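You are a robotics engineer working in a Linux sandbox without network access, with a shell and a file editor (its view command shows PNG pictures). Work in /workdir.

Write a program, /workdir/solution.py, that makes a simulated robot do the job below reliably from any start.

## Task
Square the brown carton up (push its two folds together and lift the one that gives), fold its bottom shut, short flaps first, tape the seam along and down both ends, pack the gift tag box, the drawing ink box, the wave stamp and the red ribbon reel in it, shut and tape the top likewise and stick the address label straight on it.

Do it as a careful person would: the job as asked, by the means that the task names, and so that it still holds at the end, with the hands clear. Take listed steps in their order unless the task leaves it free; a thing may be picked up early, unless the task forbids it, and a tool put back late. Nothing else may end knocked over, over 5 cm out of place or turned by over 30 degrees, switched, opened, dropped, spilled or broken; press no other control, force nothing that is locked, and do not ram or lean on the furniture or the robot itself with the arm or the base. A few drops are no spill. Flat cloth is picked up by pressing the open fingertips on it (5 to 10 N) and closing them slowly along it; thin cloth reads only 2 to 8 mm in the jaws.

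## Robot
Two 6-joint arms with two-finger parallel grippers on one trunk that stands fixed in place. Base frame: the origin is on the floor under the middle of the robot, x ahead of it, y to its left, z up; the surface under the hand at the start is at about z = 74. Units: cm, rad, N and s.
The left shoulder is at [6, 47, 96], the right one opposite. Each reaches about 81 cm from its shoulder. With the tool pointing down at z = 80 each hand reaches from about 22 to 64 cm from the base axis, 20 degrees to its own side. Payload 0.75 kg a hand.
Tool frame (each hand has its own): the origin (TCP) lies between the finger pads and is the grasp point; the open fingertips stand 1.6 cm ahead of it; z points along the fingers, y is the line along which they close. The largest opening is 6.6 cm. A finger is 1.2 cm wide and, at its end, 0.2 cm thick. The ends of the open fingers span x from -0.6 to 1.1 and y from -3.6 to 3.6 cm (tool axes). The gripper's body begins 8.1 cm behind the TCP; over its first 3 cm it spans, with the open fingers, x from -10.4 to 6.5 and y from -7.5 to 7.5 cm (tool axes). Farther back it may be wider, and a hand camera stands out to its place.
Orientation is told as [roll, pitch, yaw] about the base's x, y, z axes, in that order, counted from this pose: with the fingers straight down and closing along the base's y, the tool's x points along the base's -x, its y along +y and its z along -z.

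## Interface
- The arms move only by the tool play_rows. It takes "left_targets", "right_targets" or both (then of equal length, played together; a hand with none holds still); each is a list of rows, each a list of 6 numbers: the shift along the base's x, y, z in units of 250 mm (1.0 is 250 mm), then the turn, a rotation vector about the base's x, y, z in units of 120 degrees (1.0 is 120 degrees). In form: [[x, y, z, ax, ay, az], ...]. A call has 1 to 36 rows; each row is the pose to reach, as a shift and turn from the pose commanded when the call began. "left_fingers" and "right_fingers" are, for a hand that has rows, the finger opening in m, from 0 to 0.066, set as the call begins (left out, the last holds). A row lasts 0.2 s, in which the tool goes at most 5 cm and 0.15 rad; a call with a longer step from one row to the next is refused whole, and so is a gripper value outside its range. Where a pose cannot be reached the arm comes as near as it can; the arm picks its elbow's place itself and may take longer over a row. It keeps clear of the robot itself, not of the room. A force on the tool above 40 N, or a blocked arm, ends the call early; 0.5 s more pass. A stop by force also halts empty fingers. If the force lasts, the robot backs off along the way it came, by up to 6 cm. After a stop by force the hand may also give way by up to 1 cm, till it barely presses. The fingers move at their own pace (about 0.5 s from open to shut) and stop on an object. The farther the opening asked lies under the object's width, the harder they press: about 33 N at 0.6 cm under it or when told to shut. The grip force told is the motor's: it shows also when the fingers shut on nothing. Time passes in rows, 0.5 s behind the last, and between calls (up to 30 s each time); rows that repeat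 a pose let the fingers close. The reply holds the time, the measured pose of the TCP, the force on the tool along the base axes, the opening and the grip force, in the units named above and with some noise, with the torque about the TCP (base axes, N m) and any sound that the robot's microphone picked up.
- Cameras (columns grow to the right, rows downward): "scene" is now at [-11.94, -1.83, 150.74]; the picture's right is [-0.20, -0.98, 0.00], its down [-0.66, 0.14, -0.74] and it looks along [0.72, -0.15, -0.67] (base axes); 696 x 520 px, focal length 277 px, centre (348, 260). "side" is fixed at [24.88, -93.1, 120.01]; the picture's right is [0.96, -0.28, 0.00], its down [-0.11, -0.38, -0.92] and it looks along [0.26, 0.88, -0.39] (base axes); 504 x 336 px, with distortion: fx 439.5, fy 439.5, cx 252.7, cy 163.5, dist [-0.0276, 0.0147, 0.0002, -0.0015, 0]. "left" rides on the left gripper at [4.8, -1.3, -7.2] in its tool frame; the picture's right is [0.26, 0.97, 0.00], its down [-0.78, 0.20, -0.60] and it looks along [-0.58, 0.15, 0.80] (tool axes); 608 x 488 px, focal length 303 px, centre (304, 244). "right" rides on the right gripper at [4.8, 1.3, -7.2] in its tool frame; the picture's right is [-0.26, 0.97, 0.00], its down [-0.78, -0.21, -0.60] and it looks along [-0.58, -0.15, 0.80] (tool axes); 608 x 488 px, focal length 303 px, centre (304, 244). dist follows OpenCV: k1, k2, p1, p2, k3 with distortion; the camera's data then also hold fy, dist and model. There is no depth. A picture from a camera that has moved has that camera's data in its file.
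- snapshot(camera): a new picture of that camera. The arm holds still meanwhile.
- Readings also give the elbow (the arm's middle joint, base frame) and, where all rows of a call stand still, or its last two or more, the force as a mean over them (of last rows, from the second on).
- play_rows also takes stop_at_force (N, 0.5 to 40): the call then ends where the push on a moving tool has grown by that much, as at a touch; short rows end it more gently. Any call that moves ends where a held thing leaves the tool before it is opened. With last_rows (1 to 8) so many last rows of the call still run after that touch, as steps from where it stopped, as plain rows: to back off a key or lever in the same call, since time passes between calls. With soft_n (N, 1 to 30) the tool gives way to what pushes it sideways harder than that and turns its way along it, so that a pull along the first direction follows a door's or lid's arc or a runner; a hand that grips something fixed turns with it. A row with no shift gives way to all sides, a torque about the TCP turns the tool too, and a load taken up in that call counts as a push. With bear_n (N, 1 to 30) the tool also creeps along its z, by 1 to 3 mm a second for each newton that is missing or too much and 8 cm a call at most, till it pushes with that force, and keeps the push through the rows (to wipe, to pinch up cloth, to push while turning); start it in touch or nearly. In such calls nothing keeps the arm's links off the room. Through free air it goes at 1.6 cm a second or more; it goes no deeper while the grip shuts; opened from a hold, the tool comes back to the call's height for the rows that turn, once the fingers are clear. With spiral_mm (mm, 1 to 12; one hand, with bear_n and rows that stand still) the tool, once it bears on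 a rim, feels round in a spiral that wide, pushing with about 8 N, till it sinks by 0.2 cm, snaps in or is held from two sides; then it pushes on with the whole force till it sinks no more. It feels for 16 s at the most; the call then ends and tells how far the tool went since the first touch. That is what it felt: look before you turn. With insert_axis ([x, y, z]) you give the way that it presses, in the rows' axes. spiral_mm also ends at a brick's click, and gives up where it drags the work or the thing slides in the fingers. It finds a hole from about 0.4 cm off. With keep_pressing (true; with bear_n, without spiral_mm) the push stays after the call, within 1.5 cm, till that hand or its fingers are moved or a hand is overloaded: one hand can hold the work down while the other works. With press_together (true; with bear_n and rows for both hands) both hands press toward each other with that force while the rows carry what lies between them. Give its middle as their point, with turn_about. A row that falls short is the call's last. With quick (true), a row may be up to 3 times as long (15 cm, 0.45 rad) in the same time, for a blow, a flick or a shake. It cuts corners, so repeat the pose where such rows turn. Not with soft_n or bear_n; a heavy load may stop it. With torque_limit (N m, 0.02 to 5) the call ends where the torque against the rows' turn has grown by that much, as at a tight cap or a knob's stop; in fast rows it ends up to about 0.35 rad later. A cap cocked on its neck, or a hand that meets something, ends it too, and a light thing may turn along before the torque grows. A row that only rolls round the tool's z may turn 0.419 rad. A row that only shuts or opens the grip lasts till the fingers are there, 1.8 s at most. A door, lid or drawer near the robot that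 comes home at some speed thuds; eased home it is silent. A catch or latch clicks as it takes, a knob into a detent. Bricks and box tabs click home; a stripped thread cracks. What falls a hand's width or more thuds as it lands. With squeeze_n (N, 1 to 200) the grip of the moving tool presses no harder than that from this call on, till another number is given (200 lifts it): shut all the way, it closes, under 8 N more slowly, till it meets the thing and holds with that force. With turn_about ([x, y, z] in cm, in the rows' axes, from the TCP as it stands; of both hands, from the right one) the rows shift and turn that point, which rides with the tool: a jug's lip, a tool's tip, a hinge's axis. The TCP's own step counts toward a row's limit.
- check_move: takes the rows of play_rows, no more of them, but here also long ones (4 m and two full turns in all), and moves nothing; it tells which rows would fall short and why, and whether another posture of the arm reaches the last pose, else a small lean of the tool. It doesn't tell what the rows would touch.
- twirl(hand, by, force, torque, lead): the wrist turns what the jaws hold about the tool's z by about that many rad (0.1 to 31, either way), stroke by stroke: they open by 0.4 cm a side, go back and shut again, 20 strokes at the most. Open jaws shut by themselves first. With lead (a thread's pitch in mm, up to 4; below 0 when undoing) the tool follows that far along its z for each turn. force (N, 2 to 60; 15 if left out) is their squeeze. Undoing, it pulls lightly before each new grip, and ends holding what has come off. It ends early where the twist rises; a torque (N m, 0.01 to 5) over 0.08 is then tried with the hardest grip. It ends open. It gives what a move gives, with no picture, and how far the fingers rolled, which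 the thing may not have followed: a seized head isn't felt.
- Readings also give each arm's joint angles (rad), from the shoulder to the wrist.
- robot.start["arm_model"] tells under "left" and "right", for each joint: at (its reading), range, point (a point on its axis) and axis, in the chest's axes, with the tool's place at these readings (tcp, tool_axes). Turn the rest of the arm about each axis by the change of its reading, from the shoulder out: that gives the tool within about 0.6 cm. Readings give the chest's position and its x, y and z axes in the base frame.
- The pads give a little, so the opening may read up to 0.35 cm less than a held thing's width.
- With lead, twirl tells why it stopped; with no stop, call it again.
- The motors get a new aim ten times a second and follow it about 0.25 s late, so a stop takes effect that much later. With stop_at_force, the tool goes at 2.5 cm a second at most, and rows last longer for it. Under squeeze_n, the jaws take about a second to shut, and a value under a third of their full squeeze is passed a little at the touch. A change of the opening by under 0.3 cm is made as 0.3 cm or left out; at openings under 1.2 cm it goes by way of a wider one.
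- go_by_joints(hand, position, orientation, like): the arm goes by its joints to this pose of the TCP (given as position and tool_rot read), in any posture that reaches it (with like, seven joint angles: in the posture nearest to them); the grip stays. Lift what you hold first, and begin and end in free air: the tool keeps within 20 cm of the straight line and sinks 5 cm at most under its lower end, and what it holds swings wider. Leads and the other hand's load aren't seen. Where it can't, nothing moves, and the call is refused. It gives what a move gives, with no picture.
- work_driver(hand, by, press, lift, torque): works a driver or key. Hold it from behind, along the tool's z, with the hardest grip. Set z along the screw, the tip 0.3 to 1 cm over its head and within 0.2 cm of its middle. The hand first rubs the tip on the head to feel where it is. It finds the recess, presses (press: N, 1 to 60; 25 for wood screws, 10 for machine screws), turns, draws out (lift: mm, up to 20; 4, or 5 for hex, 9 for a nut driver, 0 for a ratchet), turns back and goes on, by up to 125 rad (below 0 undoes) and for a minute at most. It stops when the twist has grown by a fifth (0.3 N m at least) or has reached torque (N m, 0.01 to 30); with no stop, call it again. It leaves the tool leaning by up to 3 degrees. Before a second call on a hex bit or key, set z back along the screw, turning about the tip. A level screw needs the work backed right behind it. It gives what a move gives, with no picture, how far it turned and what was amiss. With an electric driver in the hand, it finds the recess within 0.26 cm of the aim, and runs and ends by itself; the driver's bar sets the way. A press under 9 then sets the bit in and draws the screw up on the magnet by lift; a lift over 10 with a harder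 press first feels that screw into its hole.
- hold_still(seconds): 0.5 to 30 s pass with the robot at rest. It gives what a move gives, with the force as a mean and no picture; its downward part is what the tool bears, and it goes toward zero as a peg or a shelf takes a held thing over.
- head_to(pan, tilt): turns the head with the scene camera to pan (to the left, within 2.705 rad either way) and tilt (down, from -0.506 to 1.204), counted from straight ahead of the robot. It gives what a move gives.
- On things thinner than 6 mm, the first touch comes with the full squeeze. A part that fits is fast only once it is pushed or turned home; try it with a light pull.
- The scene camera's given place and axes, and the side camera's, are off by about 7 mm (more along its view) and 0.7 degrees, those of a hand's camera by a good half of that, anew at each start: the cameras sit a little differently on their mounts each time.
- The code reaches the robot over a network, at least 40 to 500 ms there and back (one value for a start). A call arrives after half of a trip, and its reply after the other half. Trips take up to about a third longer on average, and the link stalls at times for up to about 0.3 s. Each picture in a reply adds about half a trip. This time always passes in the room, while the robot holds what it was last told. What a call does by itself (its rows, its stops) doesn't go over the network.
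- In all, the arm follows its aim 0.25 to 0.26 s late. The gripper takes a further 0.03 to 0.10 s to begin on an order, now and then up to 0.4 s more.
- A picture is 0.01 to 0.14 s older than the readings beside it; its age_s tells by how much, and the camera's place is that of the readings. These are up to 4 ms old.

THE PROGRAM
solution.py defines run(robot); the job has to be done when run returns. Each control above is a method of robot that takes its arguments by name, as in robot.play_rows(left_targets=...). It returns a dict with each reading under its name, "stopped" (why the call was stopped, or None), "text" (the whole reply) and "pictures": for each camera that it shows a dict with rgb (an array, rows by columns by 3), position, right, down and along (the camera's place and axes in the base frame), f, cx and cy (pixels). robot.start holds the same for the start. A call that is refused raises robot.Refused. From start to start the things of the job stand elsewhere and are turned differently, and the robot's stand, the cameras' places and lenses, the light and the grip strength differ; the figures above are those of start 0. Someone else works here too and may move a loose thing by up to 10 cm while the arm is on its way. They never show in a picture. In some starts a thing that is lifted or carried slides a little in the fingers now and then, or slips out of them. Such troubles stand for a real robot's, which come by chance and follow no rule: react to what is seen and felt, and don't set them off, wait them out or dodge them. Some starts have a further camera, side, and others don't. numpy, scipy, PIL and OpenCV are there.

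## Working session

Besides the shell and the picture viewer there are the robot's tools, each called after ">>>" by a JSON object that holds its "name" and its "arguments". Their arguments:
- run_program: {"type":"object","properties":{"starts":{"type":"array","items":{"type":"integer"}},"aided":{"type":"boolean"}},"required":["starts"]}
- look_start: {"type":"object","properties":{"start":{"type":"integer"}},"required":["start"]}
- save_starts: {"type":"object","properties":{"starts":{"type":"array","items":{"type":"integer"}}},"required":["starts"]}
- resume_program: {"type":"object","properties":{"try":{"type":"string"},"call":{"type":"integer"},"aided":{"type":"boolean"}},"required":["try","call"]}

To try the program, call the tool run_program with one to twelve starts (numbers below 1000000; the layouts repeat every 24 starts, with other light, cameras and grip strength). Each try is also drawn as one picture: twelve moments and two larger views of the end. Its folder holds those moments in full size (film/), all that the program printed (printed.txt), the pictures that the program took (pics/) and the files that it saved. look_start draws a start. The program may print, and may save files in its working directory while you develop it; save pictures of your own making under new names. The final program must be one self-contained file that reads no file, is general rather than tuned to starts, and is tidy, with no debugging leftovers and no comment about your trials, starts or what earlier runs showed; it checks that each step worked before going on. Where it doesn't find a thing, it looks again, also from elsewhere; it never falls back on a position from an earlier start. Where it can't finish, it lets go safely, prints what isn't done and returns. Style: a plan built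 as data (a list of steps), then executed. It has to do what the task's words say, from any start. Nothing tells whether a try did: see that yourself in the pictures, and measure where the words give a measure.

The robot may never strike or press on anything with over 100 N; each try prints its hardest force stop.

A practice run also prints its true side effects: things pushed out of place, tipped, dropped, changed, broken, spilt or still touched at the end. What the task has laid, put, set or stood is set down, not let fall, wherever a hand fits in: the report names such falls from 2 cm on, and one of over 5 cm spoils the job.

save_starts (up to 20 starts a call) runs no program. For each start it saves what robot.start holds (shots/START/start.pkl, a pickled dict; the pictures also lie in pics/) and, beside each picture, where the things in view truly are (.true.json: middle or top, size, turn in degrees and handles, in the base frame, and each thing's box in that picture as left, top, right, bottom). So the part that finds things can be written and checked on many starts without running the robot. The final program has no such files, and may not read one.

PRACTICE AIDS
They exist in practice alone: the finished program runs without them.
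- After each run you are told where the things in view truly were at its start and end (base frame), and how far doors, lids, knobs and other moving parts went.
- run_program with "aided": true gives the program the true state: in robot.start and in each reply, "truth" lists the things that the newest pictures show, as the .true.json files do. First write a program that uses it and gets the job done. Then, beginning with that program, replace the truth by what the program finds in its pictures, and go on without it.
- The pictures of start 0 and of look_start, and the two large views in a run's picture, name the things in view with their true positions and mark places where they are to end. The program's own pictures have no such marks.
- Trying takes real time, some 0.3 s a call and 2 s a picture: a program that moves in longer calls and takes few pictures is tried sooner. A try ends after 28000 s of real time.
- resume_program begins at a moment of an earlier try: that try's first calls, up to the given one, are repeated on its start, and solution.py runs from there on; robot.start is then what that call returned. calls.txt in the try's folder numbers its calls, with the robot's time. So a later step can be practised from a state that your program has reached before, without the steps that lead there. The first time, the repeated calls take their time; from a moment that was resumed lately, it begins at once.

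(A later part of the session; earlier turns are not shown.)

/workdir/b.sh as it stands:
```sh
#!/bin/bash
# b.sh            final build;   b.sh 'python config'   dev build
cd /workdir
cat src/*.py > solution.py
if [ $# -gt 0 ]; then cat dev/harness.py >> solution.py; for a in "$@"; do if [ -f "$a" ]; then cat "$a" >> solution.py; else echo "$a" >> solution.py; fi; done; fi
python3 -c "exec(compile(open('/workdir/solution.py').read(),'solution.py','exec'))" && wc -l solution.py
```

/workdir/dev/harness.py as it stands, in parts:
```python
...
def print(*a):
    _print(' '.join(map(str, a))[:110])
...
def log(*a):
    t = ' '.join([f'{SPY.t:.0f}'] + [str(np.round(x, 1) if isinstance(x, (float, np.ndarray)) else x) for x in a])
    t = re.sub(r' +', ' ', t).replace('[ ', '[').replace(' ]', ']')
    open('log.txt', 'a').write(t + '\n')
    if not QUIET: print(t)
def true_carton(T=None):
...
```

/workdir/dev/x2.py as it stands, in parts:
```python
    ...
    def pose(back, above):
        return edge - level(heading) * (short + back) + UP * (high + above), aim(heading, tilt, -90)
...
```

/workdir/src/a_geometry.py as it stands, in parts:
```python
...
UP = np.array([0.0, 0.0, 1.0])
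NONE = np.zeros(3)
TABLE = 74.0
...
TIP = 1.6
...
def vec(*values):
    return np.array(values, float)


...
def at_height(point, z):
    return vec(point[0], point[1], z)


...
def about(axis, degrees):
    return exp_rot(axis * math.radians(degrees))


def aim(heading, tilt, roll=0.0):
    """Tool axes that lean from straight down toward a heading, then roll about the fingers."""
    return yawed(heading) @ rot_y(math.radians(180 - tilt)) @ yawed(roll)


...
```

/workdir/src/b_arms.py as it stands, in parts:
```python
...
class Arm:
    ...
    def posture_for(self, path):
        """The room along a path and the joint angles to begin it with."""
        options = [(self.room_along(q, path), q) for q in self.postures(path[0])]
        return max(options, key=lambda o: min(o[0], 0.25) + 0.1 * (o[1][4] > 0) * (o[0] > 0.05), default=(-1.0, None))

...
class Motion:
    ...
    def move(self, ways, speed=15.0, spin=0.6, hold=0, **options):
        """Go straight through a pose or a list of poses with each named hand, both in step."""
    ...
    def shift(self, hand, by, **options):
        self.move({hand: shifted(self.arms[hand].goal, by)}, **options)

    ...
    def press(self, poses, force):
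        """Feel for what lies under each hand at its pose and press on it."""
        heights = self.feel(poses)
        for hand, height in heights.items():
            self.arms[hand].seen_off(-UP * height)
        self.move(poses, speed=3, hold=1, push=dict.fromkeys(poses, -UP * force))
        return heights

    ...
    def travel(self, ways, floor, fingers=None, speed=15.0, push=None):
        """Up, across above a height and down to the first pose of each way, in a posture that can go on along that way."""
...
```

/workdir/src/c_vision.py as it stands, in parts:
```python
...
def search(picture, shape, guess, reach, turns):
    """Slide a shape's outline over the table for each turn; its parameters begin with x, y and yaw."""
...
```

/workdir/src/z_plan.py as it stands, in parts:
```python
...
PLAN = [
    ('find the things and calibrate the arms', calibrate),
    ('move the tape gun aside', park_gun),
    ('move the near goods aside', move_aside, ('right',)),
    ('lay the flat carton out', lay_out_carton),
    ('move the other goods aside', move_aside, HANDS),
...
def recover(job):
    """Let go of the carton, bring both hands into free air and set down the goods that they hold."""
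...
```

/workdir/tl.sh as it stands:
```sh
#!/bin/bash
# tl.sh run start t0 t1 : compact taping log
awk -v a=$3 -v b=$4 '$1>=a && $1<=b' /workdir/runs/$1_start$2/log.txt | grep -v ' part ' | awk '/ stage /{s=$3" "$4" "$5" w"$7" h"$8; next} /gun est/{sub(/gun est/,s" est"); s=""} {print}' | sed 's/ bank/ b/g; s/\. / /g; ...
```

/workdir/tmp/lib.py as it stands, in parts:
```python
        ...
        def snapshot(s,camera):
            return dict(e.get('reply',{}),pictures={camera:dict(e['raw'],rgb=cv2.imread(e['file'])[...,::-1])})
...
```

```bash
cd /workdir && for s in 0 1 2 3 5 6 7 8 12 16; do echo "== $s"; awk '/check the bottom tape$/{p=1} /# *[0-9]+ turn the carton over/{p=0} /turn the carton over$/{p=0} p' runs/088_start$s/log.txt | grep -E 'squeezed|risen|TRUE' | sed 's/ez \[[^]]*\]//; s/ th .*//; s/\. / /g' | awk '/TRUE/{printf "   -> %s %s %s %s %s\n", $4,$5,$6,$7,$8; next} {print}' | cut -c1-140 | tail -12; done 2>&1 | head -120
```

```text
== 0
   -> [43.6 -8.4 86.1] ex -30.7
830 squeezed L [47.4 -0.7 85.1] d [0.2 -0 0.1] F [0 4 2.] w 0.0 R [39.2 -16 84.5] d [0.2 -0 -0.] F [-3 -4 3.] w 6.6
   -> [42.6 -14.8 86.1] ex -2.9
856 squeezed L [42.8 -6 83.4] d [0.2 -0 0.2] F [-3 12 2.] w 0.0 R [42.3 -23.6 83.3] d [0.2 0 0.1] F [-3 -10 2.] w 4.0
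858 risen (np.float64(3.2), 40, 94) (np.float64(5.1), 49, 93) (np.float64(6.4), 58, 92) (np.float64(6.7), 55, 91)
   -> [42.8 -14.5 92.2] ex -3.3
   -> c [42.3 -15 81.6] ex
   -> [42.3 -14.9 79.3] ex 177.8
== 1
   -> [44 -8.5 86.1] ex -30.7
758 squeezed L [47.8 -0.9 85.1] d [0.1 -0 0.1] F [-3 7 2.] w 0.0 R [39.6 -16 84.7] d [0.1 0.1 0.1] F [-6 -6 2.] w 6.6
   -> [43.2 -14.9 86.1] ex -2.7
781 squeezed L [43.5 -6.1 83.5] d [0.2 -0.1 0.3] F [-3 14 2.] w 0.0 R [42.9 -23.7 83.3] d [0.2 0.1 0.1] F [-3 -10 2.] w 4.0
783 risen (np.float64(3.8), 38, 96) (np.float64(6.2), 64, 96) (np.float64(6.4), 59, 96) (np.float64(6.6), 61, 96)
   -> [43.3 -14.6 92.2] ex -3.3
   -> c [42.6 -15.2 82.2] ex
   -> [42.5 -15 79.2] ex 177.9
== 2
   -> [39.8 -14.8 86.1] ex -3.3
669 squeezed L [40.1 -5.7 85.] d [0.2 0.2 0.4] F [-2 7 2.] w 0.0 R [39.1 -23.8 84.5] d [0.1 -0.2 -0.1] F [-3 -4 2.] w 6.6
   -> [39.8 -14.7 86.1] ex -3.7
693 squeezed L [40.3 -5.5 84.9] d [0.4 0.3 0.3] F [-2 7 2.] w 0.0 R [39 -23.6 84.6] d [0.1 -0.1 0.1] F [-4 -5 2.] w 6.6
   -> [40.7 -14.7 86.1] ex -3.4
721 squeezed L [41.5 -5.8 84.6] d [0.3 0.1 -0.] F [-4 10 2.] w 0.0 R [40.6 -23.8 84.6] d [0.3 -0.2 -0.] F [-3 -6 1.] w 6.6
   -> [43.1 -14.9 86.1] ex -2.8
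742 squeezed L [43.9 -6 83.5] d [0.3 0.1 0.3] F [-1 14 2.] w 0.0 R [43.1 -23.9 83.2] d [0.2 -0.1 -0.] F [-4 -10 2.] w 4.0
744 risen (np.float64(3.9), 47, 97) (np.float64(6.1), 75, 96) (np.float64(6.2), 74, 96) (np.float64(6.3), 75, 96)
   -> [43.2 -14.6 92.5] ex -3.8
   -> c [43.7 -15.3 81.8] ex
   -> [43.8 -15.1 79.3] ex 177.7
== 3
   -> [43.5 -11.4 86.1] ex -31.8
759 squeezed L [47.6 -3.9 85.2] d [0.2 -0.1 0.3] F [-2 7 2.] w 0.0 R [39 -19 84.6] d [0.2 -0.1 0.1] F [-3 -3 2.] w 6.6
   -> [44.7 -14.8 86.1] ex -3.4
783 squeezed L [45.3 -5.8 83.3] d [0.3 0.2 0.1] F [-3 15 2.] w 0.0 R [44.5 -23.9 83.2] d [0.4 -0.1 -0.] F [-4 -12 3.] w 4.0
785 risen (np.float64(-0.3), 91, 95) (np.float64(-0.1), 92, 95) (np.float64(-0.0), 92, 95) (np.float64(8.6), 41, 74)
   -> [44.1 -14.6 86.5] ex -4.5
   -> [44.2 -14.6 86.1] ex -3.3
807 squeezed L [44.8 -5.7 83.2] d [0.3 0 0.] F [1 13 1.] w 0.0 R [43.9 -23.8 83.2] d [0.2 -0.3 -0.] F [-4 -14 1.] w 4.0
809 risen (np.float64(4.0), 54, 95) (np.float64(4.1), 52, 95) (np.float64(4.8), 60, 94) (np.float64(5.0), 52, 93)
   -> [44 -14 91.3] ex -4.4
   -> c [45.5 -14.6 80.3] ex
   -> [41.8 -14.5 79.2] ex 177.1
== 5
   -> [41.8 -14.3 86.1] ex -3.6
757 squeezed L [42.3 -5 84.8] d [0.9 0.4 0.2] F [-3 9 1.] w 0.0 R [40.8 -23.6 84.6] d [0.3 -0.4 -0.] F [-3 -6 3.] w 6.6
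   -> [41.8 -14.3 86.1] ex -3.8
780 squeezed L [42.1 -5.2 84.8] d [0.8 0.2 0.2] F [-1 7 0.] w 0.0 R [40.8 -23.7 84.5] d [0.3 -0.5 -0.] F [-4 -6 1.] w 6.6
   -> [41.8 -14.3 86.1] ex -3.9
807 squeezed L [42.1 -5.1 84.6] d [0.7 0.4 0.] F [-2 8 3.] w 0.0 R [41 -23.6 84.7] d [0.4 -0.4 0.1] F [-2 -6 2.] w 6.6
   -> [43.1 -14.4 86.1] ex -2.8
828 squeezed L [43.5 -5.3 83.4] d [0.8 0.3 0.2] F [-3 17 3.] w 0.0 R [42.7 -23.8 83.2] d [0.5 -0.4 0.] F [-3 -13 2.] w 4.0
830 risen (np.float64(3.1), 53, 96) (np.float64(5.1), 60, 95) (np.float64(5.8), 67, 94) (np.float64(5.9), 69, 94)
   -> [43.3 -13.6 92.1] ex -2.9
   -> c [42.9 -14.4 81.6] ex
   -> [42.7 -13.9 79.6] ex 178.6
== 6
   -> [44 -9.7 86.1] ex -30.0
874 squeezed L [48.2 -1.7 85.1] d [0.4 0.1 0.2] F [-3 8 2.] w 0.0 R [39.8 -17 84.6] d [0.1 0.1 0.1] F [-4 -5 3.] w 6.6
   -> [43.2 -15 86.1] ex -3.3
898 squeezed L [43.4 -6 83.3] d [-0.1 0.1 0.1] F [-4 14 2.] w 0.0 R [43.2 -23.7 83.2] d [0.3 0.1 0.1] F [-2 -10 2.] w 4.0
900 risen (np.float64(4.8), 65, 94) (np.float64(5.0), 64, 94) (np.float64(5.1), 64, 94) (np.float64(5.8), 66, 93)
   -> [43.3 -14.6 92.2] ex -3.5
   -> c [43 -15.3 81.7] ex
   -> [43.3 -15.2 79.4] ex 178.2
== 7
   -> [40.2 -14.5 86.1] ex -4.1
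912 squeezed L [41.3 -5.4 85.1] d [0.2 0.2 0.5] F [-2 8 1.] w 0.0 R [40.2 -23.6 84.4] d [0.2 -0.3 -0.1] F [-2 -5 3.] w 6.6
   -> [40 -14.7 86.1] ex -3.3
937 squeezed L [41.2 -5.6 85.] d [0.4 0.1 0.4] F [-3 7 3.] w 0.0 R [40 -23.7 84.5] d [0 -0.3 -0.1] F [-3 -5 1.] w 6.6
   -> [40.1 -14.6 86.1] ex -3.8
966 squeezed L [41.2 -5.5 84.6] d [0.4 0.2 -0.] F [-3 8 2.] w 0.0 R [40 -23.5 84.5] d [0.1 -0.2 -0.1] F [-3 -6 2.] w 6.6
   -> [43.1 -14.9 86.1] ex -3.1
993 squeezed L [44.1 -5.8 83.] d [0.2 0.2 -0.2] F [-1 14 1.] w 0.0 R [43.1 -23.9 83.1] d [-0 -0.2 -0.] F [-5 -11 2.] w 4.0
995 risen (np.float64(2.7), 44, 95) (np.float64(5.1), 49, 95) (np.float64(6.0), 55, 94) (np.float64(6.1), 53, 94)
   -> [43.4 -14.3 92.3] ex -3.9
   -> c [42.9 -15 81.6] ex
   -> [42.8 -15 79.5] ex 177.4
== 8
   -> [40.5 -15 86.1] ex -3.7
731 squeezed L [41 -5.9 85.1] d [0.1 0.1 0.5] F [-1 7 2.] w 0.0 R [40 -23.9 84.5] d [-0.1 -0.2 -0.1] F [-3 -6 2.] w 6.6
   -> [40.5 -15 86.1] ex -3.7
755 squeezed L [41.2 -5.9 85.1] d [0.3 0.1 0.6] F [-2 7 2.] w 0.0 R [40.3 -23.9 84.7] d [0.2 -0.2 0.1] F [-3 -4 2.] w 6.6
   -> [40.5 -15 86.1] ex -3.7
782 squeezed L [41.3 -5.9 84.8] d [0.4 0.1 0.2] F [-2 6 2.] w 0.0 R [40.4 -23.8 84.6] d [0.3 -0.1 0.] F [-4 -5 2.] w 6.6
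   -> [43.1 -15.1 86.1] ex -3.3
804 squeezed L [44 -6 83.3] d [0.5 0.1 0.1] F [-4 14 2.] w 0.0 R [43.1 -24 83.2] d [0.3 -0.2 0.] F [-2 -12 2.] w 4.0
806 risen (np.float64(3.4), 37, 95) (np.float64(6.0), 53, 94) (np.float64(6.2), 54, 94) (np.float64(6.4), 52, 93)
   -> [43.3 -14.7 92.1] ex -3.8
   -> c [43.6 -15.4 81.8] ex
   -> [43.3 -15.2 79.4] ex 178.2
== 12
   -> [41.9 -8.8 86.1] ex -24.7
807 squeezed L [46.1 -0.3 85.1] d [0.7 0.3 0.2] F [-1 8 2.] w 0.0 R [38.8 -16.8 84.6] d [0.2 -0.1 0.] F [-6 -7 4.] w 6.6
   -> [42.8 -14.9 86.1] ex -2.4
830 squeezed L [43.9 -5.9 83.5] d [0.5 0.1 0.3] F [-3 16 2.] w 0.0 R [43.4 -24.1 83.2] d [0.5 -0.3 0.1] F [-2 -11 1.] w 4.0
832 risen (np.float64(4.0), 53, 94) (np.float64(5.1), 61, 94) (np.float64(5.9), 63, 94) (np.float64(6.0), 63, 93)
   -> [43 -14.5 92.3] ex -2.4
   -> c [43.5 -15.2 81.8] ex
   -> [43.3 -15.1 79.2] ex 179.1
== 16
832 risen (np.float64(-0.3), 80, 94) (np.float64(-0.3), 79, 93) (np.float64(6.2), 39, 82) (np.float64(6.4), 37, 81)
   -> [44.7 -15.2 86.1] ex -3.5
   -> [44.8 -15.1 86.1] ex -1.9
856 squeezed L [45.9 -6.5 83.9] d [0.9 -0.1 0.7] F [-3 20 1.] w 0.0 R [44.8 -24.3 83.1] d [0.2 -0.1 -0.] F [-4 -16 2.] w 4.0
858 risen (np.float64(-0.4), 87, 94) (np.float64(-0.4), 87, 94) (np.float64(6.3), 37, 81) (np.float64(6.4), 39, 81)
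   -> [44.5 -15.1 86.1] ex -2.3
   -> [44.6 -15.2 86.1] ex -1.6
886 squeezed L [45 -6.6 83.4] d [0.3 -0.1 0.2] F [-4 16 2.] w 0.0 R [44.6 -24.2 83.1] d [0.1 0 -0.1] F [-3 -12 2.] w 4.0
888 risen (np.float64(1.4), 30, 92) (np.float64(5.1), 52, 93) (np.float64(5.3), 57, 92) (np.float64(5.5), 58, 91)
   -> [44.6 -14.8 92.2] ex -1.8
   -> c [45.3 -15.7 81.7] ex
   -> [45.5 -15 79.6] ex 179.5
```

```bash
cd /workdir && awk '($2>=929 && $2<=943) || ($2>=958 && $2<=973)' runs/088_start7/trace.txt | cut -d' ' -f2- | sed 's/lift_box>//; s/slide_box>//' | cut -c1-170; echo; awk '($2>=780 && $2<=786) || ($2>=805 && $2<=810)' runs/088_start3/trace.txt | cut -d' ' -f2- | sed 's/lift_box>//; s/slide_box>//' | cut -c1-170
```

```text
930 take_sides>travel>move L [41.2 -0.8 89.6] d[0.3 -0.3 -0.6] F[0 -2 2] w0.0 R [39.7 -28.4 89.6] d[0.3 0.1 0.8] F[2 -1 2] w6.59
931 take_sides>move L [41.1 -2.8 84.6] d[0.3 -0.3 -0.7] F[-3 3 2] w0.0 R [39.8 -26.5 84.6] d[0.4 -0 0.8] F[-2 -1 2] w6.59
932 take_sides>settle>stay L [41.1 -2.8 84.6] d[0 -0.1 -0.5] F[5 -4 -4] w0.0 R [39.8 -26.5 84.6] d[0.4 0 0.2] F[1 -1 2] w6.59
934 take_sides>settle>stay L [41.1 -2.8 84.6] d[-0.2 0 -0.1] F[4 -4 -4] w0.0 R [39.8 -26.5 84.6] d[-0.2 0.1 -0 ] F[1 -0 1] w6.59
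935 take_sides>move L [40.9 -5.4 84.6] d[0 -0.1 0.5] F[-4 4 2] w0.0 R [40 -23.8 84.6] d[-0.4 -0 -0 ] F[-4 -1 2] w6.59
937 take_sides>move L [40.9 -5.7 84.6] d[0.4 0.1 0.4] F[-3 7 3] w0.0 R [40 -23.5 84.6] d[0 -0.3 -0.1] F[-3 -5 1] w6.59
938 move L [41.8 -5.9 84.6] d[0.4 0.3 0.5] F[-4 9 3] w0.0 R [41 -23.6 84.6] d[-0.1 -0.1 -0.2] F[-4 -6 3] w6.59
939 move L [42.8 -6 84.6] d[0.5 0.3 0.4] F[-4 10 2] w0.0 R [42 -23.7 84.6] d[-0.1 -0 0 ] F[-3 -5 2] w6.59
940 move L [43.7 -6.1 84.6] d[0.4 0.2 0.3] F[-3 10 2] w0.0 R [43 -23.9 84.6] d[-0 -0.1 -0 ] F[-4 -5 2] w6.59
941 leave_sides>move L [43.8 -5.1 84.6] d[-0.4 -0.1 -0.5] F[5 -4 -4] w0.0 R [43 -24.9 84.6] d[-0.1 0.2 -0 ] F[1 0 0] w6.59
943 leave_sides>move L [44 -1.2 87.6] d[0 0 -0.2] F[4 -5 -4] w0.0 R [42.8 -28.9 87.6] d[-0.2 0.1 -0 ] F[4 1 -4] w6.59
960 take_sides>travel L [41.2 -0.6 98.2] d[0 0 -0] F[-4 3 1] w0.0 R [39.5 -28.3 101.2] d[0 -0.1 -0 ] F[1 0 1] w6.59
961 take_sides>travel>move L [41.2 -0.6 89.6] d[0.2 -0.1 0 ] F[0 -0 2] w0.0 R [39.5 -28.3 89.6] d[0 -0 -0.1] F[1 -0 1] w6.59
963 take_sides>move L [41.1 -2.6 84.6] d[-0 -0 0.2] F[-3 4 3] w0.0 R [39.6 -26.3 84.6] d[-0.1 -0.1 -0.1] F[-3 -1 3] w6.59
964 take_sides>move L [40.9 -5.3 84.6] d[0.1 0 0.2] F[-4 4 2] w0.0 R [39.8 -23.6 84.6] d[-0 -0 -0.1] F[-3 -1 2] w6.59
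966 take_sides>move L [40.9 -5.6 84.6] d[0.4 0.2 -0 ] F[-3 8 2] w0.0 R [39.8 -23.3 84.6] d[0.1 -0.2 -0.1] F[-3 -6 2] w6.59
967 move L [41.8 -5.8 84.6] d[0.4 0.3 0.2] F[-3 9 2] w0.0 R [40.9 -23.5 84.6] d[-0.1 -0.1 -0.1] F[-4 -5 1] w6.59
968 move L [42.8 -6 84.6] d[0.3 0.3 0.2] F[-4 9 3] w0.0 R [42 -23.7 84.6] d[0 -0.1 -0 ] F[-5 -5 2] w6.59
969 move L [43.7 -6.1 84.6] d[0.5 0.3 0.2] F[-4 10 2] w0.0 R [43 -23.9 84.6] d[0.1 -0.1 -0.1] F[-5 -5 2] w6.59
970 leave_sides>move L [43.8 -5.1 84.6] d[-0.1 -0 -0.8] F[4 -6 -3] w0.0 R [43 -24.9 84.6] d[0.1 0.2 0 ] F[-0 1 2] w6.59
972 leave_sides>move L [44 -1.2 87.6] d[0 0 -0.5] F[4 -4 -4] w0.0 R [42.8 -28.9 87.6] d[0 0.1 -0.1] F[4 0 -3] w6.59

780 take_sides>settle>stay L [45.1 -3.1 83.2] d[-0.1 0.1 -0.3] F[-3 4 2] w0.0
782 take_sides>move L [45 -5.8 83.2] d[-0.1 0.1 0 ] F[-4 3 2] w0.0 R [44.1 -24.1 83.2] d[0.2 0.1 -0 ] F[-3 -1 2] w3.98
783 take_sides>move L [44.9 -6.1 83.2] d[0.3 0.2 0.1] F[-3 15 2] w0.0 R [44.1 -23.8 83.2] d[0.4 -0.1 -0 ] F[-4 -12 3] w3.98
785 turn_over>move L [44.9 -6.1 90.5] d[-0 0.4 -1.1] F[7 7 -4] w0.0 R [44.1 -23.8 90.5] d[0.3 0.1 -0.1] F[3 -11 -2] w3.98
805 take_sides>move L [44.5 -5.5 83.2] d[0.1 -0.1 -0 ] F[-4 3 2] w0.0 R [43.7 -23.8 83.2] d[0 -0.1 -0.1] F[-3 -0 2] w3.98
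807 take_sides>move L [44.5 -5.8 83.2] d[0.3 0 0 ] F[1 13 1] w0.0 R [43.7 -23.5 83.2] d[0.2 -0.3 -0 ] F[-4 -14 1] w3.98
809 turn_over>move L [44.5 -5.8 90.5] d[0.1 0.2 -1.3] F[7 9 -6] w0.0 R [43.7 -23.5 90.5] d[0 0.1 -0.2] F[3 -13 -3] w3.98
```

```bash
cd /workdir && for t in 937 940 966 969; do n=$(awk -v t=$t '$2==t{print $1; exit}' runs/088_start7/trace.txt); grep -A22 "^#$n " runs/088_start7/text.txt | awk 'NR>1 && /^#/{exit} {print}' | grep -E 'position|tool_rot|joint|torque|^#' | grep -v chest | tr '\n' ' ' | cut -c1-600; echo; done
```

```text
#603 play_rows t: 936.9 left_position: [39.73, -6.07, 84.41] left_tool_rot: [-0.068, -1.23, -1.431] left_torque: [0.02, 0.03, 0.05] left_joint angles: [0.813, 0.815, 0.0, 1.538, 2.002, 0.723, -2.367] right_position: [41.27, -24.23, 85.48] right_tool_rot: [-0.171, 1.302, -1.885] right_torque: [0.12, -0.01, 0.02] right_joint angles: [0.112, 0.56, 0.0, 2.175, 1.693, 1.23, 0.466] left joints allow a turn about the tool's z of: [0.698, -5.411] right joints allow a turn about the tool's z of: [2.443, -3.491] 

#606 play_rows t: 939.9 left_position: [42.73, -6.39, 84.42] left_tool_rot: [-0.059, -1.234, -1.429] left_torque: [-0.06, 0.06, -0.05] left_joint angles: [0.777, 0.873, 0.0, 1.417, 1.911, 0.717, -2.271] right_position: [44.15, -24.52, 85.66] right_tool_rot: [-0.155, 1.302, -1.848] right_torque: [-0.12, -0.03, -0.09] right_joint angles: [0.093, 0.604, 0.0, 2.047, 1.628, 1.239, 0.552] left joints allow a turn about the tool's z of: [0.698, -5.236] right joints allow a turn about the tool's z of: [2.443, -3.491] 

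#621 play_rows t: 966.2 left_position: [39.78, -5.91, 84.04] left_tool_rot: [-0.072, -1.234, -1.445] left_torque: [-0.04, 0.03, 0.0] left_joint angles: [0.805, 0.829, 0.0, 1.529, 1.983, 0.744, -2.361] right_position: [41.3, -24.09, 85.49] right_tool_rot: [-0.15, 1.328, -1.857] right_torque: [0.19, -0.05, 0.09] right_joint angles: [0.112, 0.578, 0.0, 2.168, 1.702, 1.258, 0.442] left joints allow a turn about the tool's z of: [0.698, -5.411] right joints allow a turn about the tool's z of: [2.618, -3.491] 

#624 play_rows t: 969.0 left_position: [42.67, -6.39, 84.18] left_tool_rot: [-0.049, -1.243, -1.45] left_torque: [-0.11, 0.07, -0.06] left_joint angles: [0.773, 0.881, 0.0, 1.414, 1.915, 0.733, -2.285] right_position: [44.27, -24.55, 85.54] right_tool_rot: [-0.152, 1.325, -1.833] right_torque: [-0.07, -0.01, -0.06] right_joint angles: [0.087, 0.623, 0.0, 2.033, 1.627, 1.267, 0.538] left joints allow a turn about the tool's z of: [0.698, -5.236] right joints allow a turn about the tool's z of: [2.443, -3.491] 
```

```bash
cd /workdir && cat src/a_geometry.py | sed -n 1,131p | grep -n -A8 -E "^def (aim|tip_at|about|shifted)" | head -60; grep -n "TIP" src/a_geometry.py src/d_things.py | head
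```

```text
97:def about(axis, degrees):
98-    return exp_rot(axis * math.radians(degrees))
99-
100-
101:def aim(heading, tilt, roll=0.0):
102-    """Tool axes that lean from straight down toward a heading, then roll about the fingers."""
103-    return yawed(heading) @ rot_y(math.radians(180 - tilt)) @ yawed(roll)
104-
105-
106:def tip_at(point, axes):
107-    """The tool pose that puts the fingertips at a point."""
108-    return point - axes[:, 2] * TIP, axes
109-
110-
111:def shifted(pose, shift):
112-    return pose[0] + shift, pose[1]
113-
114-
115-def gap(a, b):
116-    """The distance and the angle between two poses."""
117-    return norm(a[0] - b[0]), math.acos(np.clip((np.sum(a[1] * b[1]) - 1) / 2, -1, 1))
118-
119-
src/a_geometry.py:21:TIP = 1.6
src/a_geometry.py:108:    return point - axes[:, 2] * TIP, axes
src/d_things.py:69:FINGERTIP = np.vstack([cuboid((-0.3, 0.85), (0, 0.2), (TIP,)), cuboid((-0.65, 1.55), (0, 1.26), (-1.5,))])
src/d_things.py:73:    return [('robot', pose[0] + ((FINGERTIP + vec(0, width / 2, 0)) * (1, side, 1)) @ pose[1].T) for side in (1, -1)]
```

```bash
cd /workdir && cat > dev/x3.py <<'EOF'
VARS = [(0, t, 0) for t in (-35, -25, -17, -8, 0, 8, 17, 25)] + [(0, t, 9) for t in (-30, -18, 0, 18, 30)] + [(0, t, 25) for t in (-25, 0, 25)] \
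     + [(4, t, 0) for t in (-35, -25, -17, -8, 0, 8, 17, 25, 35)] + [(4, t, 4) for t in (-17, 0, 17)] + [(4, t, 15) for t in (-17, 0, 17)] + [(0, 40, 9)]
def fric_x(job):
    s = int(os.getcwd().split('start')[-1]); arm = job.right
    def truth():
        job.robot.snapshot(camera='scene'); r = true_carton(); return r[0] if r else None
    c = truth(); sign = -1
    for w, ty, tx in VARS[s % 2::2]:
        if c is None: break
        spot = at_height(c, TABLE + 1.4)
        best = []
        for h in range(-180, 180, 20):
            axes = aim(h, ty) @ about(vec(1, 0, 0), tx)
            low = min((vec(x, y, TIP) for x in (-.3, .85) for y in (-w / 2 - .2, w / 2 + .2)), key=lambda p: p @ axes[2])
            tcp = spot - axes @ vec(0, 0, TIP); tcp[2] = spot[2] - low @ axes[2]
            way = [(tcp + UP * 3, axes), (tcp, axes), (tcp + vec(0, 3 * sign, 0), axes)]
            room, q = arm.posture_for(way)
            if room > 0.05: best.append((min(room, .3) - abs(q - arm.joints).max() * .05 + (q[4] > 0), way))
        if not best: log('VAR', w, ty, tx, 'unreachable'); continue
        way = max(best, key=lambda b: b[0])[1]
        try:
            job.travel({'right': way}, job.floor, {'right': w})
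            job.press({'right': way[1]}, 6)
            c0 = truth(); p0 = arm.pose[0]
            job.move({'right': way[2]}, speed=5, hold=1)
            f = arm.force; p1 = arm.pose[0]; tilt = np.degrees(np.arcsin(arm.pose[1][2, :2]))
            job.shift('right', UP * 3, push={'right': NONE}, speed=8)
            c = truth()
            log('VAR', w, ty, tx, 'moved', round((c[1] - c0[1]) / (p1[1] - p0[1]), 2), 'F', np.round(f), 'tilt', tilt)
            if abs(c[1] - c0[1]) > 1: sign = -sign
        except Exception as e:
            log('VAR', w, ty, tx, 'err', str(e)[:60]); recover(job); c = truth()
PLAN[1:] = [('fric x', fric_x)]
ATTEMPTS = 1
EOF
./b.sh dev/x3.py
```

```text
2658 solution.py
```

>>> {"name": "run_program", "arguments": {"starts": [2,3,5,8], "aided": true}}

```text
start 2: the program ran to its end; ended at 229 s after 227 calls; force stops 0; side effects: none; picture: runs/090_start2/film.png
truly, at the start (base frame, cm): brown carton middle [42.1, -20.0, 74.2], turned -64.0 degrees; gift tag box middle [40.9, -1.5, 75.5], turned 42.0 degrees; brown carton inside top [38.1, -22.0, 81.3], turned -64.0 degrees; drawing ink box middle [36.1, 8.6, 76.7], turned -2.0 degrees; wave stamp middle [63.5, -19.9, 75.3], turned -174.0 degrees; red ribbon reel middle [47.4, 8.0, 75.2], turned -93.0 degrees; address label middle [58.8, 2.6, 81.5], turned -83.0 degrees; brown carton left bottom flap middle [33.4, -20.9, 74.8], turned to 0.0 degrees (shut 90.0, open 0.0); brown carton front bottom flap middle [34.3, -23.8, 74.2], turned to 0.0 degrees (shut 90.0, open 0.0); brown carton left wall middle [40.8, -17.3, 74.8], turned to 2.0 degrees (shut 90.0, open 0.0); brown carton back bottom flap middle [40.5, -36.4, 75.1], turned to 0.0 degrees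 (shut 90.0, open 0.0); brown carton back wall middle [48.3, -32.6, 75.1], turned to 178.0 degrees (shut 90.0, open 0.0); brown carton right bottom flap middle [42.2, -38.9, 74.4], turned to -0.0 degrees (shut 90.0, open 0.0); brown carton left top flap middle [48.2, -13.7, 74.8], turned to 0.0 degrees (shut 90.0, open 0.0); brown carton front top flap middle [49.9, -16.2, 74.2], turned to 0.0 degrees (shut 90.0, open 0.0); brown carton back top flap middle [56.0, -28.8, 75.1], turned to 0.0 degrees (shut 90.0, open 0.0)
truly, at the end (base frame, cm): brown carton middle [42.6, -19.8, 74.2], turned -64.0 degrees; gift tag box middle [40.9, -1.5, 75.5], turned 42.0 degrees; brown carton inside top [38.6, -21.8, 81.3], turned -64.0 degrees; drawing ink box middle [36.1, 8.6, 76.7], turned -2.0 degrees; wave stamp middle [63.5, -19.9, 75.3], turned -174.0 degrees; red ribbon reel middle [47.4, 8.0, 75.2], turned -93.0 degrees; address label middle [58.8, 2.6, 81.5], turned -83.0 degrees; brown carton back wall middle [48.8, -32.4, 75.1], turned to 178.0 degrees (shut 90.0, open 0.0); brown carton left wall middle [41.3, -17.2, 74.8], turned to 2.0 degrees (shut 90.0, open 0.0); brown carton back bottom flap middle [41.1, -36.2, 75.1], turned to 0.0 degrees (shut 90.0, open 0.0); brown carton front bottom flap middle [34.9, -23.7, 74.2], turned to 0.1 degrees (shut 90.0, open 0.0); brown carton back top flap middle [56.6, -28.5, 75.1], turned to 0.0 degrees (shut 90.0, open 0.0); brown carton front top flap middle [50.3, -16.0, 74.2], turned to 0.1 degrees (shut 90.0, open 0.0); brown carton left bottom flap middle [33.9, -20.8, 74.8], turned to 0.0 degrees (shut 90.0, open 0.0); brown carton right bottom flap middle [42.8, -38.7, 74.4], turned to -0.0 degrees (shut 90.0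, open 0.0); brown carton left top flap middle [48.6, -13.5, 74.8], turned to 0.0 degrees (shut 90.0, open 0.0)
truly, parts that move: brown carton left bottom flap turns from 90 (shut) to 0 (open) degrees: 0 at the start, 0 to 0 on the way, 0 at the end; brown carton front bottom flap turns from 90 (shut) to 0 (open) degrees: 0 at the start, 0 to 0.1 on the way, 0.1 at the end; brown carton left wall turns from 90 (shut) to 0 (open) degrees: 2 at the start, 2 to 2 on the way, 2 at the end; brown carton back bottom flap turns from 90 (shut) to 0 (open) degrees: 0 at the start, 0 to 0 on the way, 0 at the end; brown carton back wall turns from 90 (shut) to 0 (open) degrees: 178 at the start, 178 to 178 on the way, 178 at the end; brown carton right bottom flap turns from 90 (shut) to 0 (open) degrees: -0 at the start, -0 to -0 on the way, -0 at the end; brown carton left top flap turns from 90 (shut) to 0 (open) degrees: 0 at the start, 0 to 0 on the way, 0 at the end; brown carton front top flap turns from 90 (shut) to 0 (open) degrees: 0 at the start, 0 to 0.1 on the way, 0.1 at the end
All steps are done.
pictures 44 last step: fric x 227

start 3: the program ran to its end; ended at 235 s after 233 calls; force stops 0; side effects: none; picture: runs/090_start3/film.png
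truly, at the start (base frame, cm): brown carton middle [44.0, -13.2, 74.2], turned -66.0 degrees; gift tag box middle [34.9, 10.6, 75.5], turned -77.0 degrees; brown carton inside top [39.9, -15.0, 81.3], turned -66.0 degrees; drawing ink box middle [36.0, 21.9, 76.7], turned 27.0 degrees; wave stamp middle [53.1, 9.3, 75.3], turned -143.0 degrees; red ribbon reel middle [55.3, 19.8, 75.2], turned -104.0 degrees; address label middle [64.1, 14.3, 81.5], turned -85.0 degrees; brown carton left bottom flap middle [35.2, -13.8, 74.8], turned to 0.0 degrees (shut 90.0, open 0.0); brown carton left wall middle [42.8, -10.5, 74.8], turned to 2.0 degrees (shut 90.0, open 0.0); brown carton front bottom flap middle [36.1, -16.7, 74.2], turned to 0.0 degrees (shut 90.0, open 0.0); brown carton left top flap middle [50.3, -7.1, 74.8], turned to 0.0 degrees (shut 90.0, open 0.0); brown carton front top flap middle [51.9, -9.7, 74.2], turned to 0.0 degrees (shut 90.0, open 0.0); brown carton back bottom flap middle [41.7, -29.5, 75.1], turned to 0.0 degrees (shut 90.0, open 0.0); brown carton back wall middle [49.6, -26.0, 75.1], turned to 178.0 degrees (shut 90.0, open 0.0); brown carton back top flap middle [57.5, -22.6, 75.1], turned to 0.0 degrees (shut 90.0, open 0.0); blue tape gun middle [54.5, -46.7, 76.9], turned 22.0 degrees
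truly, at the end (base frame, cm): brown carton middle [43.9, -15.2, 74.2], turned -68.0 degrees; gift tag box middle [34.9, 10.6, 75.5], turned -77.0 degrees; brown carton inside top [39.8, -16.9, 81.3], turned -68.0 degrees; drawing ink box middle [36.0, 21.9, 76.7], turned 27.0 degrees; wave stamp middle [53.1, 9.3, 75.3], turned -143.0 degrees; red ribbon reel middle [55.3, 19.8, 75.2], turned -104.0 degrees; address label middle [64.1, 14.3, 81.5], turned -85.0 degrees; brown carton left wall middle [42.8, -12.4, 74.8], turned to 2.0 degrees (shut 90.0, open 0.0); brown carton back wall middle [49.3, -28.1, 75.1], turned to 178.0 degrees (shut 90.0, open 0.0); brown carton front bottom flap middle [36.0, -18.4, 74.2], turned to 0.1 degrees (shut 90.0, open 0.0); brown carton left bottom flap middle [35.2, -15.5, 74.8], turned to 0.0 degrees (shut 90.0, open 0.0); brown carton front top flap middle [51.9, -11.9, 74.2], turned to 0.1 degrees (shut 90.0, open 0.0); brown carton back bottom flap middle [41.3, -31.4, 75.1], turned to 0.0 degrees (shut 90.0, open 0.0); brown carton left top flap middle [50.4, -9.2, 74.8], turned to 0.0 degrees (shut 90.0, open 0.0); brown carton back top flap middle [57.2, -24.8, 75.1], turned to 0.0 degrees (shut 90.0, open 0.0); blue tape gun middle [54.5, -46.7, 76.9], turned 22.0 degrees
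truly, parts that move: brown carton left bottom flap turns from 90 (shut) to 0 (open) degrees: 0 at the start, 0 to 0 on the way, 0 at the end; brown carton left wall turns from 90 (shut) to 0 (open) degrees: 2 at the start, 2 to 2 on the way, 2 at the end; brown carton front bottom flap turns from 90 (shut) to 0 (open) degrees: 0 at the start, 0 to 0.1 on the way, 0.1 at the end; brown carton left top flap turns from 90 (shut) to 0 (open) degrees: 0 at the start, 0 to 0 on the way, 0 at the end; brown carton front top flap turns from 90 (shut) to 0 (open) degrees: 0 at the start, 0 to 0.1 on the way, 0.1 at the end; brown carton back bottom flap turns from 90 (shut) to 0 (open) degrees: 0 at the start, 0 to 0 on the way, 0 at the end; brown carton back wall turns from 90 (shut) to 0 (open) degrees: 178 at the start, 178 to 178 on the way, 178 at the end; brown carton back top flap turns from 90 (shut) to 0 (open) degrees: 0 at the start, 0 to 0 on the way, 0 at the end
All steps are done.
pictures 44 last step: fric x 233

start 5: the program ran to its end; ended at 246 s after 237 calls; force stops 0; side effects: none; picture: runs/090_start5/film.png
truly, at the start (base frame, cm): gift tag box middle [40.3, 1.5, 75.5], turned 177.0 degrees; brown carton inside top [48.5, -14.0, 81.3], turned -90.0 degrees; drawing ink box middle [41.3, 17.5, 76.7], turned 27.0 degrees; wave stamp middle [52.2, 1.8, 75.3], turned -128.0 degrees; red ribbon reel middle [53.4, 12.2, 75.2], turned 11.0 degrees; address label middle [65.5, 9.0, 81.5], turned -90.0 degrees; brown carton back bottom flap middle [44.4, -28.0, 75.1], turned to 0.0 degrees (shut 90.0, open 0.0); brown carton front bottom flap middle [44.4, -14.0, 74.2], turned to 0.0 degrees (shut 90.0, open 0.0);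 brown carton left bottom flap middle [44.8, -11.0, 74.8], turned to 0.0 degrees (shut 90.0, open 0.0); brown carton back wall middle [53.0, -28.0, 75.1], turned to 178.0 degrees (shut 90.0, open 0.0); brown carton left wall middle [53.0, -11.0, 74.8], turned to 2.0 degrees (shut 90.0, open 0.0); brown carton back top flap middle [61.6, -28.0, 75.1], turned to 0.0 degrees (shut 90.0, open 0.0); brown carton front top flap middle [61.6, -14.0, 74.2], turned to 0.0 degrees (shut 90.0, open 0.0); brown carton left top flap middle [61.2, -11.0, 74.8], turned to 0.0 degrees (shut 90.0, open 0.0); blue tape gun middle [56.4, -49.3, 76.9], turned 5.0 degrees
truly, at the end (base frame, cm): brown carton middle [53.0, -16.3, 74.2], turned -92.0 degrees; gift tag box middle [40.3, 1.5, 75.5], turned 177.0 degrees; brown carton inside top [48.6, -16.1, 81.3], turned -92.0 degrees; drawing ink box middle [41.3, 17.5, 76.7], turned 27.0 degrees; wave stamp middle [52.2, 1.8, 75.3], turned -128.0 degrees; red ribbon reel middle [53.4, 12.2, 75.2], turned 11.0 degrees; address label middle [65.5, 9.0, 81.5], turned -90.0 degrees; brown carton back wall middle [52.4, -30.3, 75.1], turned to 178.0 degrees (shut 90.0, open 0.0); brown carton left wall middle [53.2, -13.3, 74.8], turned to 2.0 degrees (shut 90.0, open 0.0); brown carton front bottom flap middle [44.4, -15.9, 74.2], turned to 0.1 degrees (shut 90.0, open 0.0); brown carton back bottom flap middle [43.8, -29.9, 75.1], turned to 0.0 degrees (shut 90.0, open 0.0); brown carton front top flap middle [61.6, -16.7, 74.2], turned to 0.1 degrees (shut 90.0, open 0.0); brown carton left bottom flap middle [44.9, -12.9, 74.8], turned to 0.0 degrees (shut 90.0, open 0.0); brown carton back top flap middle [61.0, -30.7, 75.1], turned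 to 0.0 degrees (shut 90.0, open 0.0); brown carton left top flap middle [61.4, -13.7, 74.8], turned to 0.0 degrees (shut 90.0, open 0.0); brown carton right bottom flap middle [44.0, -32.9, 74.4], turned to -0.0 degrees (shut 90.0, open 0.0)
truly, parts that move: brown carton back bottom flap turns from 90 (shut) to 0 (open) degrees: 0 at the start, 0 to 0 on the way, 0 at the end; brown carton front bottom flap turns from 90 (shut) to 0 (open) degrees: 0 at the start, 0 to 0.1 on the way, 0.1 at the end; brown carton left bottom flap turns from 90 (shut) to 0 (open) degrees: 0 at the start, 0 to 0 on the way, 0 at the end; brown carton back wall turns from 90 (shut) to 0 (open) degrees: 178 at the start, 178 to 178 on the way, 178 at the end; brown carton left wall turns from 90 (shut) to 0 (open) degrees: 2 at the start, 2 to 2 on the way, 2 at the end; brown carton back top flap turns from 90 (shut) to 0 (open) degrees: 0 at the start, 0 to 0 on the way, 0 at the end; brown carton front top flap turns from 90 (shut) to 0 (open) degrees: 0 at the start, 0 to 0.1 on the way, 0.1 at the end; brown carton left top flap turns from 90 (shut) to 0 (open) degrees: 0 at the start, 0 to 0 on the way, 0 at the end
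All steps are done.
pictures 44 last step: fric x 237

start 8: the program ran to its end; ended at 251 s after 234 calls; force stops 0; side effects: none; picture: runs/090_start8/film.png
truly, at the start (base frame, cm): brown carton middle [44.3, -17.6, 74.2], turned -93.0 degrees; gift tag box middle [36.8, 7.1, 75.5], turned -90.0 degrees; brown carton inside top [39.9, -17.3, 81.3], turned -93.0 degrees; drawing ink box middle [41.1, 17.4, 76.7], turned -172.0 degrees; wave stamp middle [48.8, -1.2, 75.3], turned 28.0 degrees; red ribbon reel middle [50.9, 6.7, 75.2], turned -94.0 degrees; address label middle [60.3, 13.6, 81.5], turned -90.0 degrees; brown carton left bottom flap middle [36.3, -14.1, 74.8], turned to 0.0 degrees (shut 90.0, open 0.0); brown carton front bottom flap middle [35.7, -17.1, 74.2], turned to 0.0 degrees (shut 90.0, open 0.0); brown carton left wall middle [44.5, -14.6, 74.8], turned to 2.0 degrees (shut 90.0, open 0.0); brown carton back bottom flap middle [35.0, -31.1, 75.1], turned to 0.0 degrees (shut 90.0, open 0.0); brown carton back wall middle [43.6, -31.6, 75.1], turned to 178.0 degrees (shut 90.0, open 0.0); brown carton right bottom flap middle [35.2, -34.1, 74.4], turned to -0.0 degrees (shut 90.0, open 0.0); brown carton left top flap middle [52.7, -15.0, 74.8], turned to 0.0 degrees (shut 90.0, open 0.0); brown carton right wall middle [43.4, -34.6, 74.4], turned to 2.0 degrees (shut 90.0, open 0.0); brown carton front top flap middle [52.9, -18.0, 74.2], turned to 0.0 degrees (shut 90.0, open 0.0)
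truly, at the end (base frame, cm): brown carton middle [43.8, -18.7, 74.2], turned -94.0 degrees; gift tag box middle [36.8, 7.1, 75.5], turned -90.0 degrees; brown carton inside top [39.3, -18.4, 81.3], turned -94.0 degrees; drawing ink box middle [41.1, 17.4, 76.7], turned -172.0 degrees; wave stamp middle [48.8, -1.2, 75.3], turned 28.0 degrees; red ribbon reel middle [50.9, 6.7, 75.2], turned -94.0 degrees; address label middle [60.3, 13.6, 81.5], turned -90.0 degrees; brown carton back wall middle [42.8, -32.6, 75.1], turned to 178.0 degrees (shut 90.0, open 0.0); brown carton right wall middle [42.6, -35.7, 74.4], turned to 2.0 degrees (shut 90.0, open 0.0); brown carton left wall middle [44.0, -15.7, 74.8], turned to 2.0 degrees (shut 90.0, open 0.0); brown carton back bottom flap middle [34.2, -32.1, 75.1], turned to 0.0 degrees (shut 90.0, open 0.0); brown carton back top flap middle [51.5, -33.2, 75.1], turned to 0.0 degrees (shut 90.0, open 0.0); brown carton front bottom flap middle [35.2, -18.1, 74.2], turned to 0.1 degrees (shut 90.0, open 0.0); brown carton front top flap middle [52.4, -19.3, 74.2], turned to 0.1 degrees (shut 90.0, open 0.0); brown carton right bottom flap middle [34.4, -35.1, 74.4], turned to -0.0 degrees (shut 90.0, open 0.0); brown carton right top flap middle [50.9, -36.2, 74.4], turned to -0.0 degrees (shut 90.0, open 0.0)
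truly, parts that move: brown carton left bottom flap turns from 90 (shut) to 0 (open) degrees: 0 at the start, 0 to 0 on the way, 0 at the end; brown carton front bottom flap turns from 90 (shut) to 0 (open) degrees: 0 at the start, 0 to 0.1 on the way, 0.1 at the end; brown carton left wall turns from 90 (shut) to 0 (open) degrees: 2 at the start, 2 to 2 on the way, 2 at the end; brown carton back bottom flap turns from 90 (shut) to 0 (open) degrees: 0 at the start, 0 to 0 on the way, 0 at the end; brown carton back wall turns from 90 (shut) to 0 (open) degrees: 178 at the start, 178 to 178 on the way, 178 at the end; brown carton right bottom flap turns from 90 (shut) to 0 (open) degrees: -0 at the start, -0 to -0 on the way, -0 at the end; brown carton left top flap turns from 90 (shut) to 0 (open) degrees: 0 at the start, 0 to 0 on the way, 0 at the end; brown carton right wall turns from 90 (shut) to 0 (open) degrees: 2 at the start, 2 to 2 on the way, 2 at the end
All steps are done.
pictures 44 last step: fric x 234
```

```bash
cd /workdir && grep -h VAR runs/090_start*/log.txt | awk '{k=$3" "$4" "$5; r[k]=r[k]" "$7} END{for(k in r) print k":"r[k]}' | sort -n -k1,1 -k3,3 -k2,2
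```

```text
0 -35 0: 1.0 1.1
0 -25 0: 1.1 1.2
0 -17 0: 1.0 1.1
0 -8 0: 1.1 1.1
0 0 0: 1.0 1.1
0 8 0: 1.1 1.3
0 17 0: 1.0 1.0
0 25 0: 1.0 1.0
0 -30 9: 1.1 1.1
0 -18 9: 1.3 1.2
0 0 9: 1.1 1.1
0 18 9: 1.0 1.3
0 30 9: 1.0 1.1
0 40 9: 1.0 1.0
0 -25 25: 1.1 1.2
0 0 25: 1.0 1.1
0 25 25: 1.0 1.0
4 -35 0: 1.0 1.2
4 -25 0: 1.1 1.2
4 -17 0: 1.0 1.1
4 -8 0: 1.1 1.1
4 0 0: 1.1 1.2
4 8 0: 1.1 1.2
4 17 0: 1.1 1.1
4 25 0: 1.0 1.1
4 35 0: 1.0 1.1
4 -17 4: 1.2 1.2
4 0 4: 1.1 1.0
4 17 4: 1.0 1.0
4 -17 15: 1.0 1.1
4 0 15: 1.2 1.1
4 17 15: 1.0 1.0
```

```bash
cd /workdir && ./tl.sh 088 10 857 1060 150 | grep -v ' box ' | sed 's/ th 90.*//' ; grep -l squeezed runs/0[678]*/log.txt | wc -l; grep -h -m1 calib runs/088_start{10,7,0,1,16}/log.txt | cut -c1-90
```

```text
868 TRUE c [40.8 -14.6 86.1] ex -4.1 
881 squeezed L [41.2 -5.5 84.5] d [0.3 0.1 -0.1] F [-4 10 3] w 0.0 R [40.4 -23.4 84.6] d [0.3 -0.2 0] F [-2 -5 1] w 6.6
893 TRUE c [40.8 -14.6 86.1] ex -3.2 
905 squeezed L [41.1 -5.5 84.6] d [0.3 0.1 0] F [-3 9 2] w 0.0 R [40.5 -23.4 84.6] d [0.3 -0.1 0.1] F [-3 -6 3] w 6.6
916 TRUE c [40.8 -14.5 86.1] ex -3.2 
928 squeezed L [41.2 -5.4 84.7] d [0.3 0 0.2] F [-4 9 1] w 0.0 R [40.6 -23.4 84.5] d [0.4 -0.2 -0.1] F [-1 -5 1] w 6.6
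940 TRUE c [40.8 -14.6 86.1] ex -2.8 
951 squeezed L [41 -5.6 84.6] d [0.2 0 0] F [-2 6 2] w 0.0 R [40.5 -23.5 84.7] d [0.3 -0.2 0.1] F [-3 -6 1] w 6.6
957 TROUBLE in turn the carton over : the carton does not come into place ['turn_over:2187', 'lift_box:2171', 'slide_box:2153']
969 TRUE c [40.7 -14.5 86.1] ex -3.1 
981 squeezed L [41.1 -5.5 84.8] d [0.2 0.1 0.2] F [-2 9 2] w 0.0 R [40.5 -23.4 84.5] d [0.3 -0.1 -0] F [-2 -5 1] w 6.6
993 TRUE c [40.8 -14.6 86.1] ex -3.4 
1004 squeezed L [41.1 -5.5 84.8] d [0.3 0.1 0.2] F [-3 9 2] w 0.0 R [40.3 -23.4 84.5] d [0.2 -0.1 -0.1] F [-2 -5 -0] w 6.6
1016 TRUE c [40.7 -14.6 86.1] ex -3.2 
1028 squeezed L [41.1 -5.6 84.7] d [0.2 0 0.1] F [-3 9 1] w 0.0 R [40.3 -23.5 84.5] d [0.2 -0.2 -0] F [-4 -6 2] w 6.6
1040 TRUE c [40.7 -14.6 86.1] ex -3.2 
1052 squeezed L [41 -5.5 84.7] d [0.2 0.1 0.1] F [-3 9 2] w 0.0 R [40.3 -23.4 84.5] d [0.2 -0.1 -0.1] F [-1 -4 0] w 6.6
1058 TROUBLE in turn the carton over : the carton does not come into place ['turn_over:2187', 'lift_box:2171', 'slide_box:2153']
22
48 calib [1.1 -0.1 0.4 -2.2 -0.5 -0.4] [0.3 0.6 -0.8 -1.6 2.8 -0.4] [89, 87, 84, 74, 78, 9
48 calib [-1. -0.2 -0. 2.6 -0.3 -2.3] [1.2 -0.3 0.5 -2.8 -2.2 -1.9] [91, 70, 81, 86, 73, 1
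51 calib [-0.4 0.3 -0.3 0.5 1.4 2.2] [-0.3 0.1 -0.4 1.3 1. -1.1] [94, 92, 73, 81, 79, 92, 
42 calib [-0.8 0. -0.2 1.9 0.7 0.8] [-1. 0.1 -0.2 3.3 0.3 -2.4] [94, 70, 84, 88, 77, 93, 8
42 calib [-0.8 -0.2 -0.1 2.8 0.6 -1.2] [-0.9 0.7 -1.2 1.8 3.2 -3.3] [91, 86, 82, 83, 81, 9
```

```bash
cd /workdir && python3 - <<'EOF'
import re
for s in (7,10,0):
    last=None
    for l in open(f'runs/088_start{s}/trace.txt'):
        if 'park>travel' in l:
            m=re.search(r'R \[34 -52 103\] d\[([^\]]*)\]',l); n=re.search(r'L \[31 27 103\] d\[([^\]]*)\]',l)
            t=int(l.split()[1])
            if t<1000 and (last is None or t-last>45): print(s,t,'R',m and m.group(1),'| L',n and n.group(1)); last=t
EOF
```

```text
7 6 R -0.1 0.1 0.3 | L -0.1 0.2 0.1
7 182 R 0 0.1 0.1 | L None
7 245 R None | L 0 -0.1 -0 
7 377 R 0.1 -0 0.2 | L -0.3 -0.2 -0.6
7 439 R -0 0.1 0  | L 0.2 -0.2 -0.5
7 505 R 0.3 0 1.1 | L None
7 568 R 0.2 0.1 0.8 | L 0.2 -0.6 -0.9
7 716 R None | L 0.2 -0.4 -0.5
7 767 R 0.2 0.3 1  | L 0.2 -0.5 -0.6
7 820 R 0.4 0.3 1  | L 0.2 -0.4 -0.7
7 874 R 0.2 0.2 1  | L 0.1 -0.3 -0.5
7 924 R 0.4 0.3 1  | L 0.2 -0.3 -0.7
7 978 R -0.2 -0.1 0.2 | L 0 0.1 0 
10 6 R 0.3 0 0.2 | L 0 -0.1 -0.1
10 147 R -0 0 -0.1 | L None
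10 237 R 0 -0.1 -0.1 | L None
10 285 R -0.1 -0.2 0  | L None
10 382 R 0.1 -0 0.1 | L 0 -0 -0.5
10 444 R 0 0.2 0  | L -0.1 0 -0.4
10 512 R 0.2 0.2 1.1 | L None
10 586 R 0.4 0.3 1.6 | L 0.1 -0.1 -0.3
10 729 R None | L 0.2 -0.4 -0.3
10 782 R 0.3 0.4 1.2 | L 0 0 -0.6
10 835 R 0.3 0.3 1.3 | L 0.1 -0.3 -0.5
10 893 R 0 0 -0 | L 0.1 0.1 0.1
10 940 R 0 0 0.1 | L 0.1 0.1 0.1
10 993 R -0.1 0.1 -0.1 | L 0.1 0 0 
0 6 R -0 0.1 0  | L -0 0 0
0 193 R -0 -0 0.2 | L None
0 246 R None | L 0 -0.2 0.1
0 389 R 0 -0 0 | L -0.1 -0 -0.5
0 457 R -0.1 0 0.1 | L -0.1 0.1 -0.5
0 504 R 0.2 0.3 1.2 | L None
0 568 R 0.1 0.2 1.2 | L -0.1 -0.2 -0.7
0 655 R None | L -0.1 -0 0.1
0 791 R None | L 0.1 0.1 -0 
0 844 R -0 0.1 0  | L 0.1 -0 -0 
0 898 R -0 0 0.1 | L -0.1 0.1 -0.1
0 957 R -0 0.1 0.1 | L None
```

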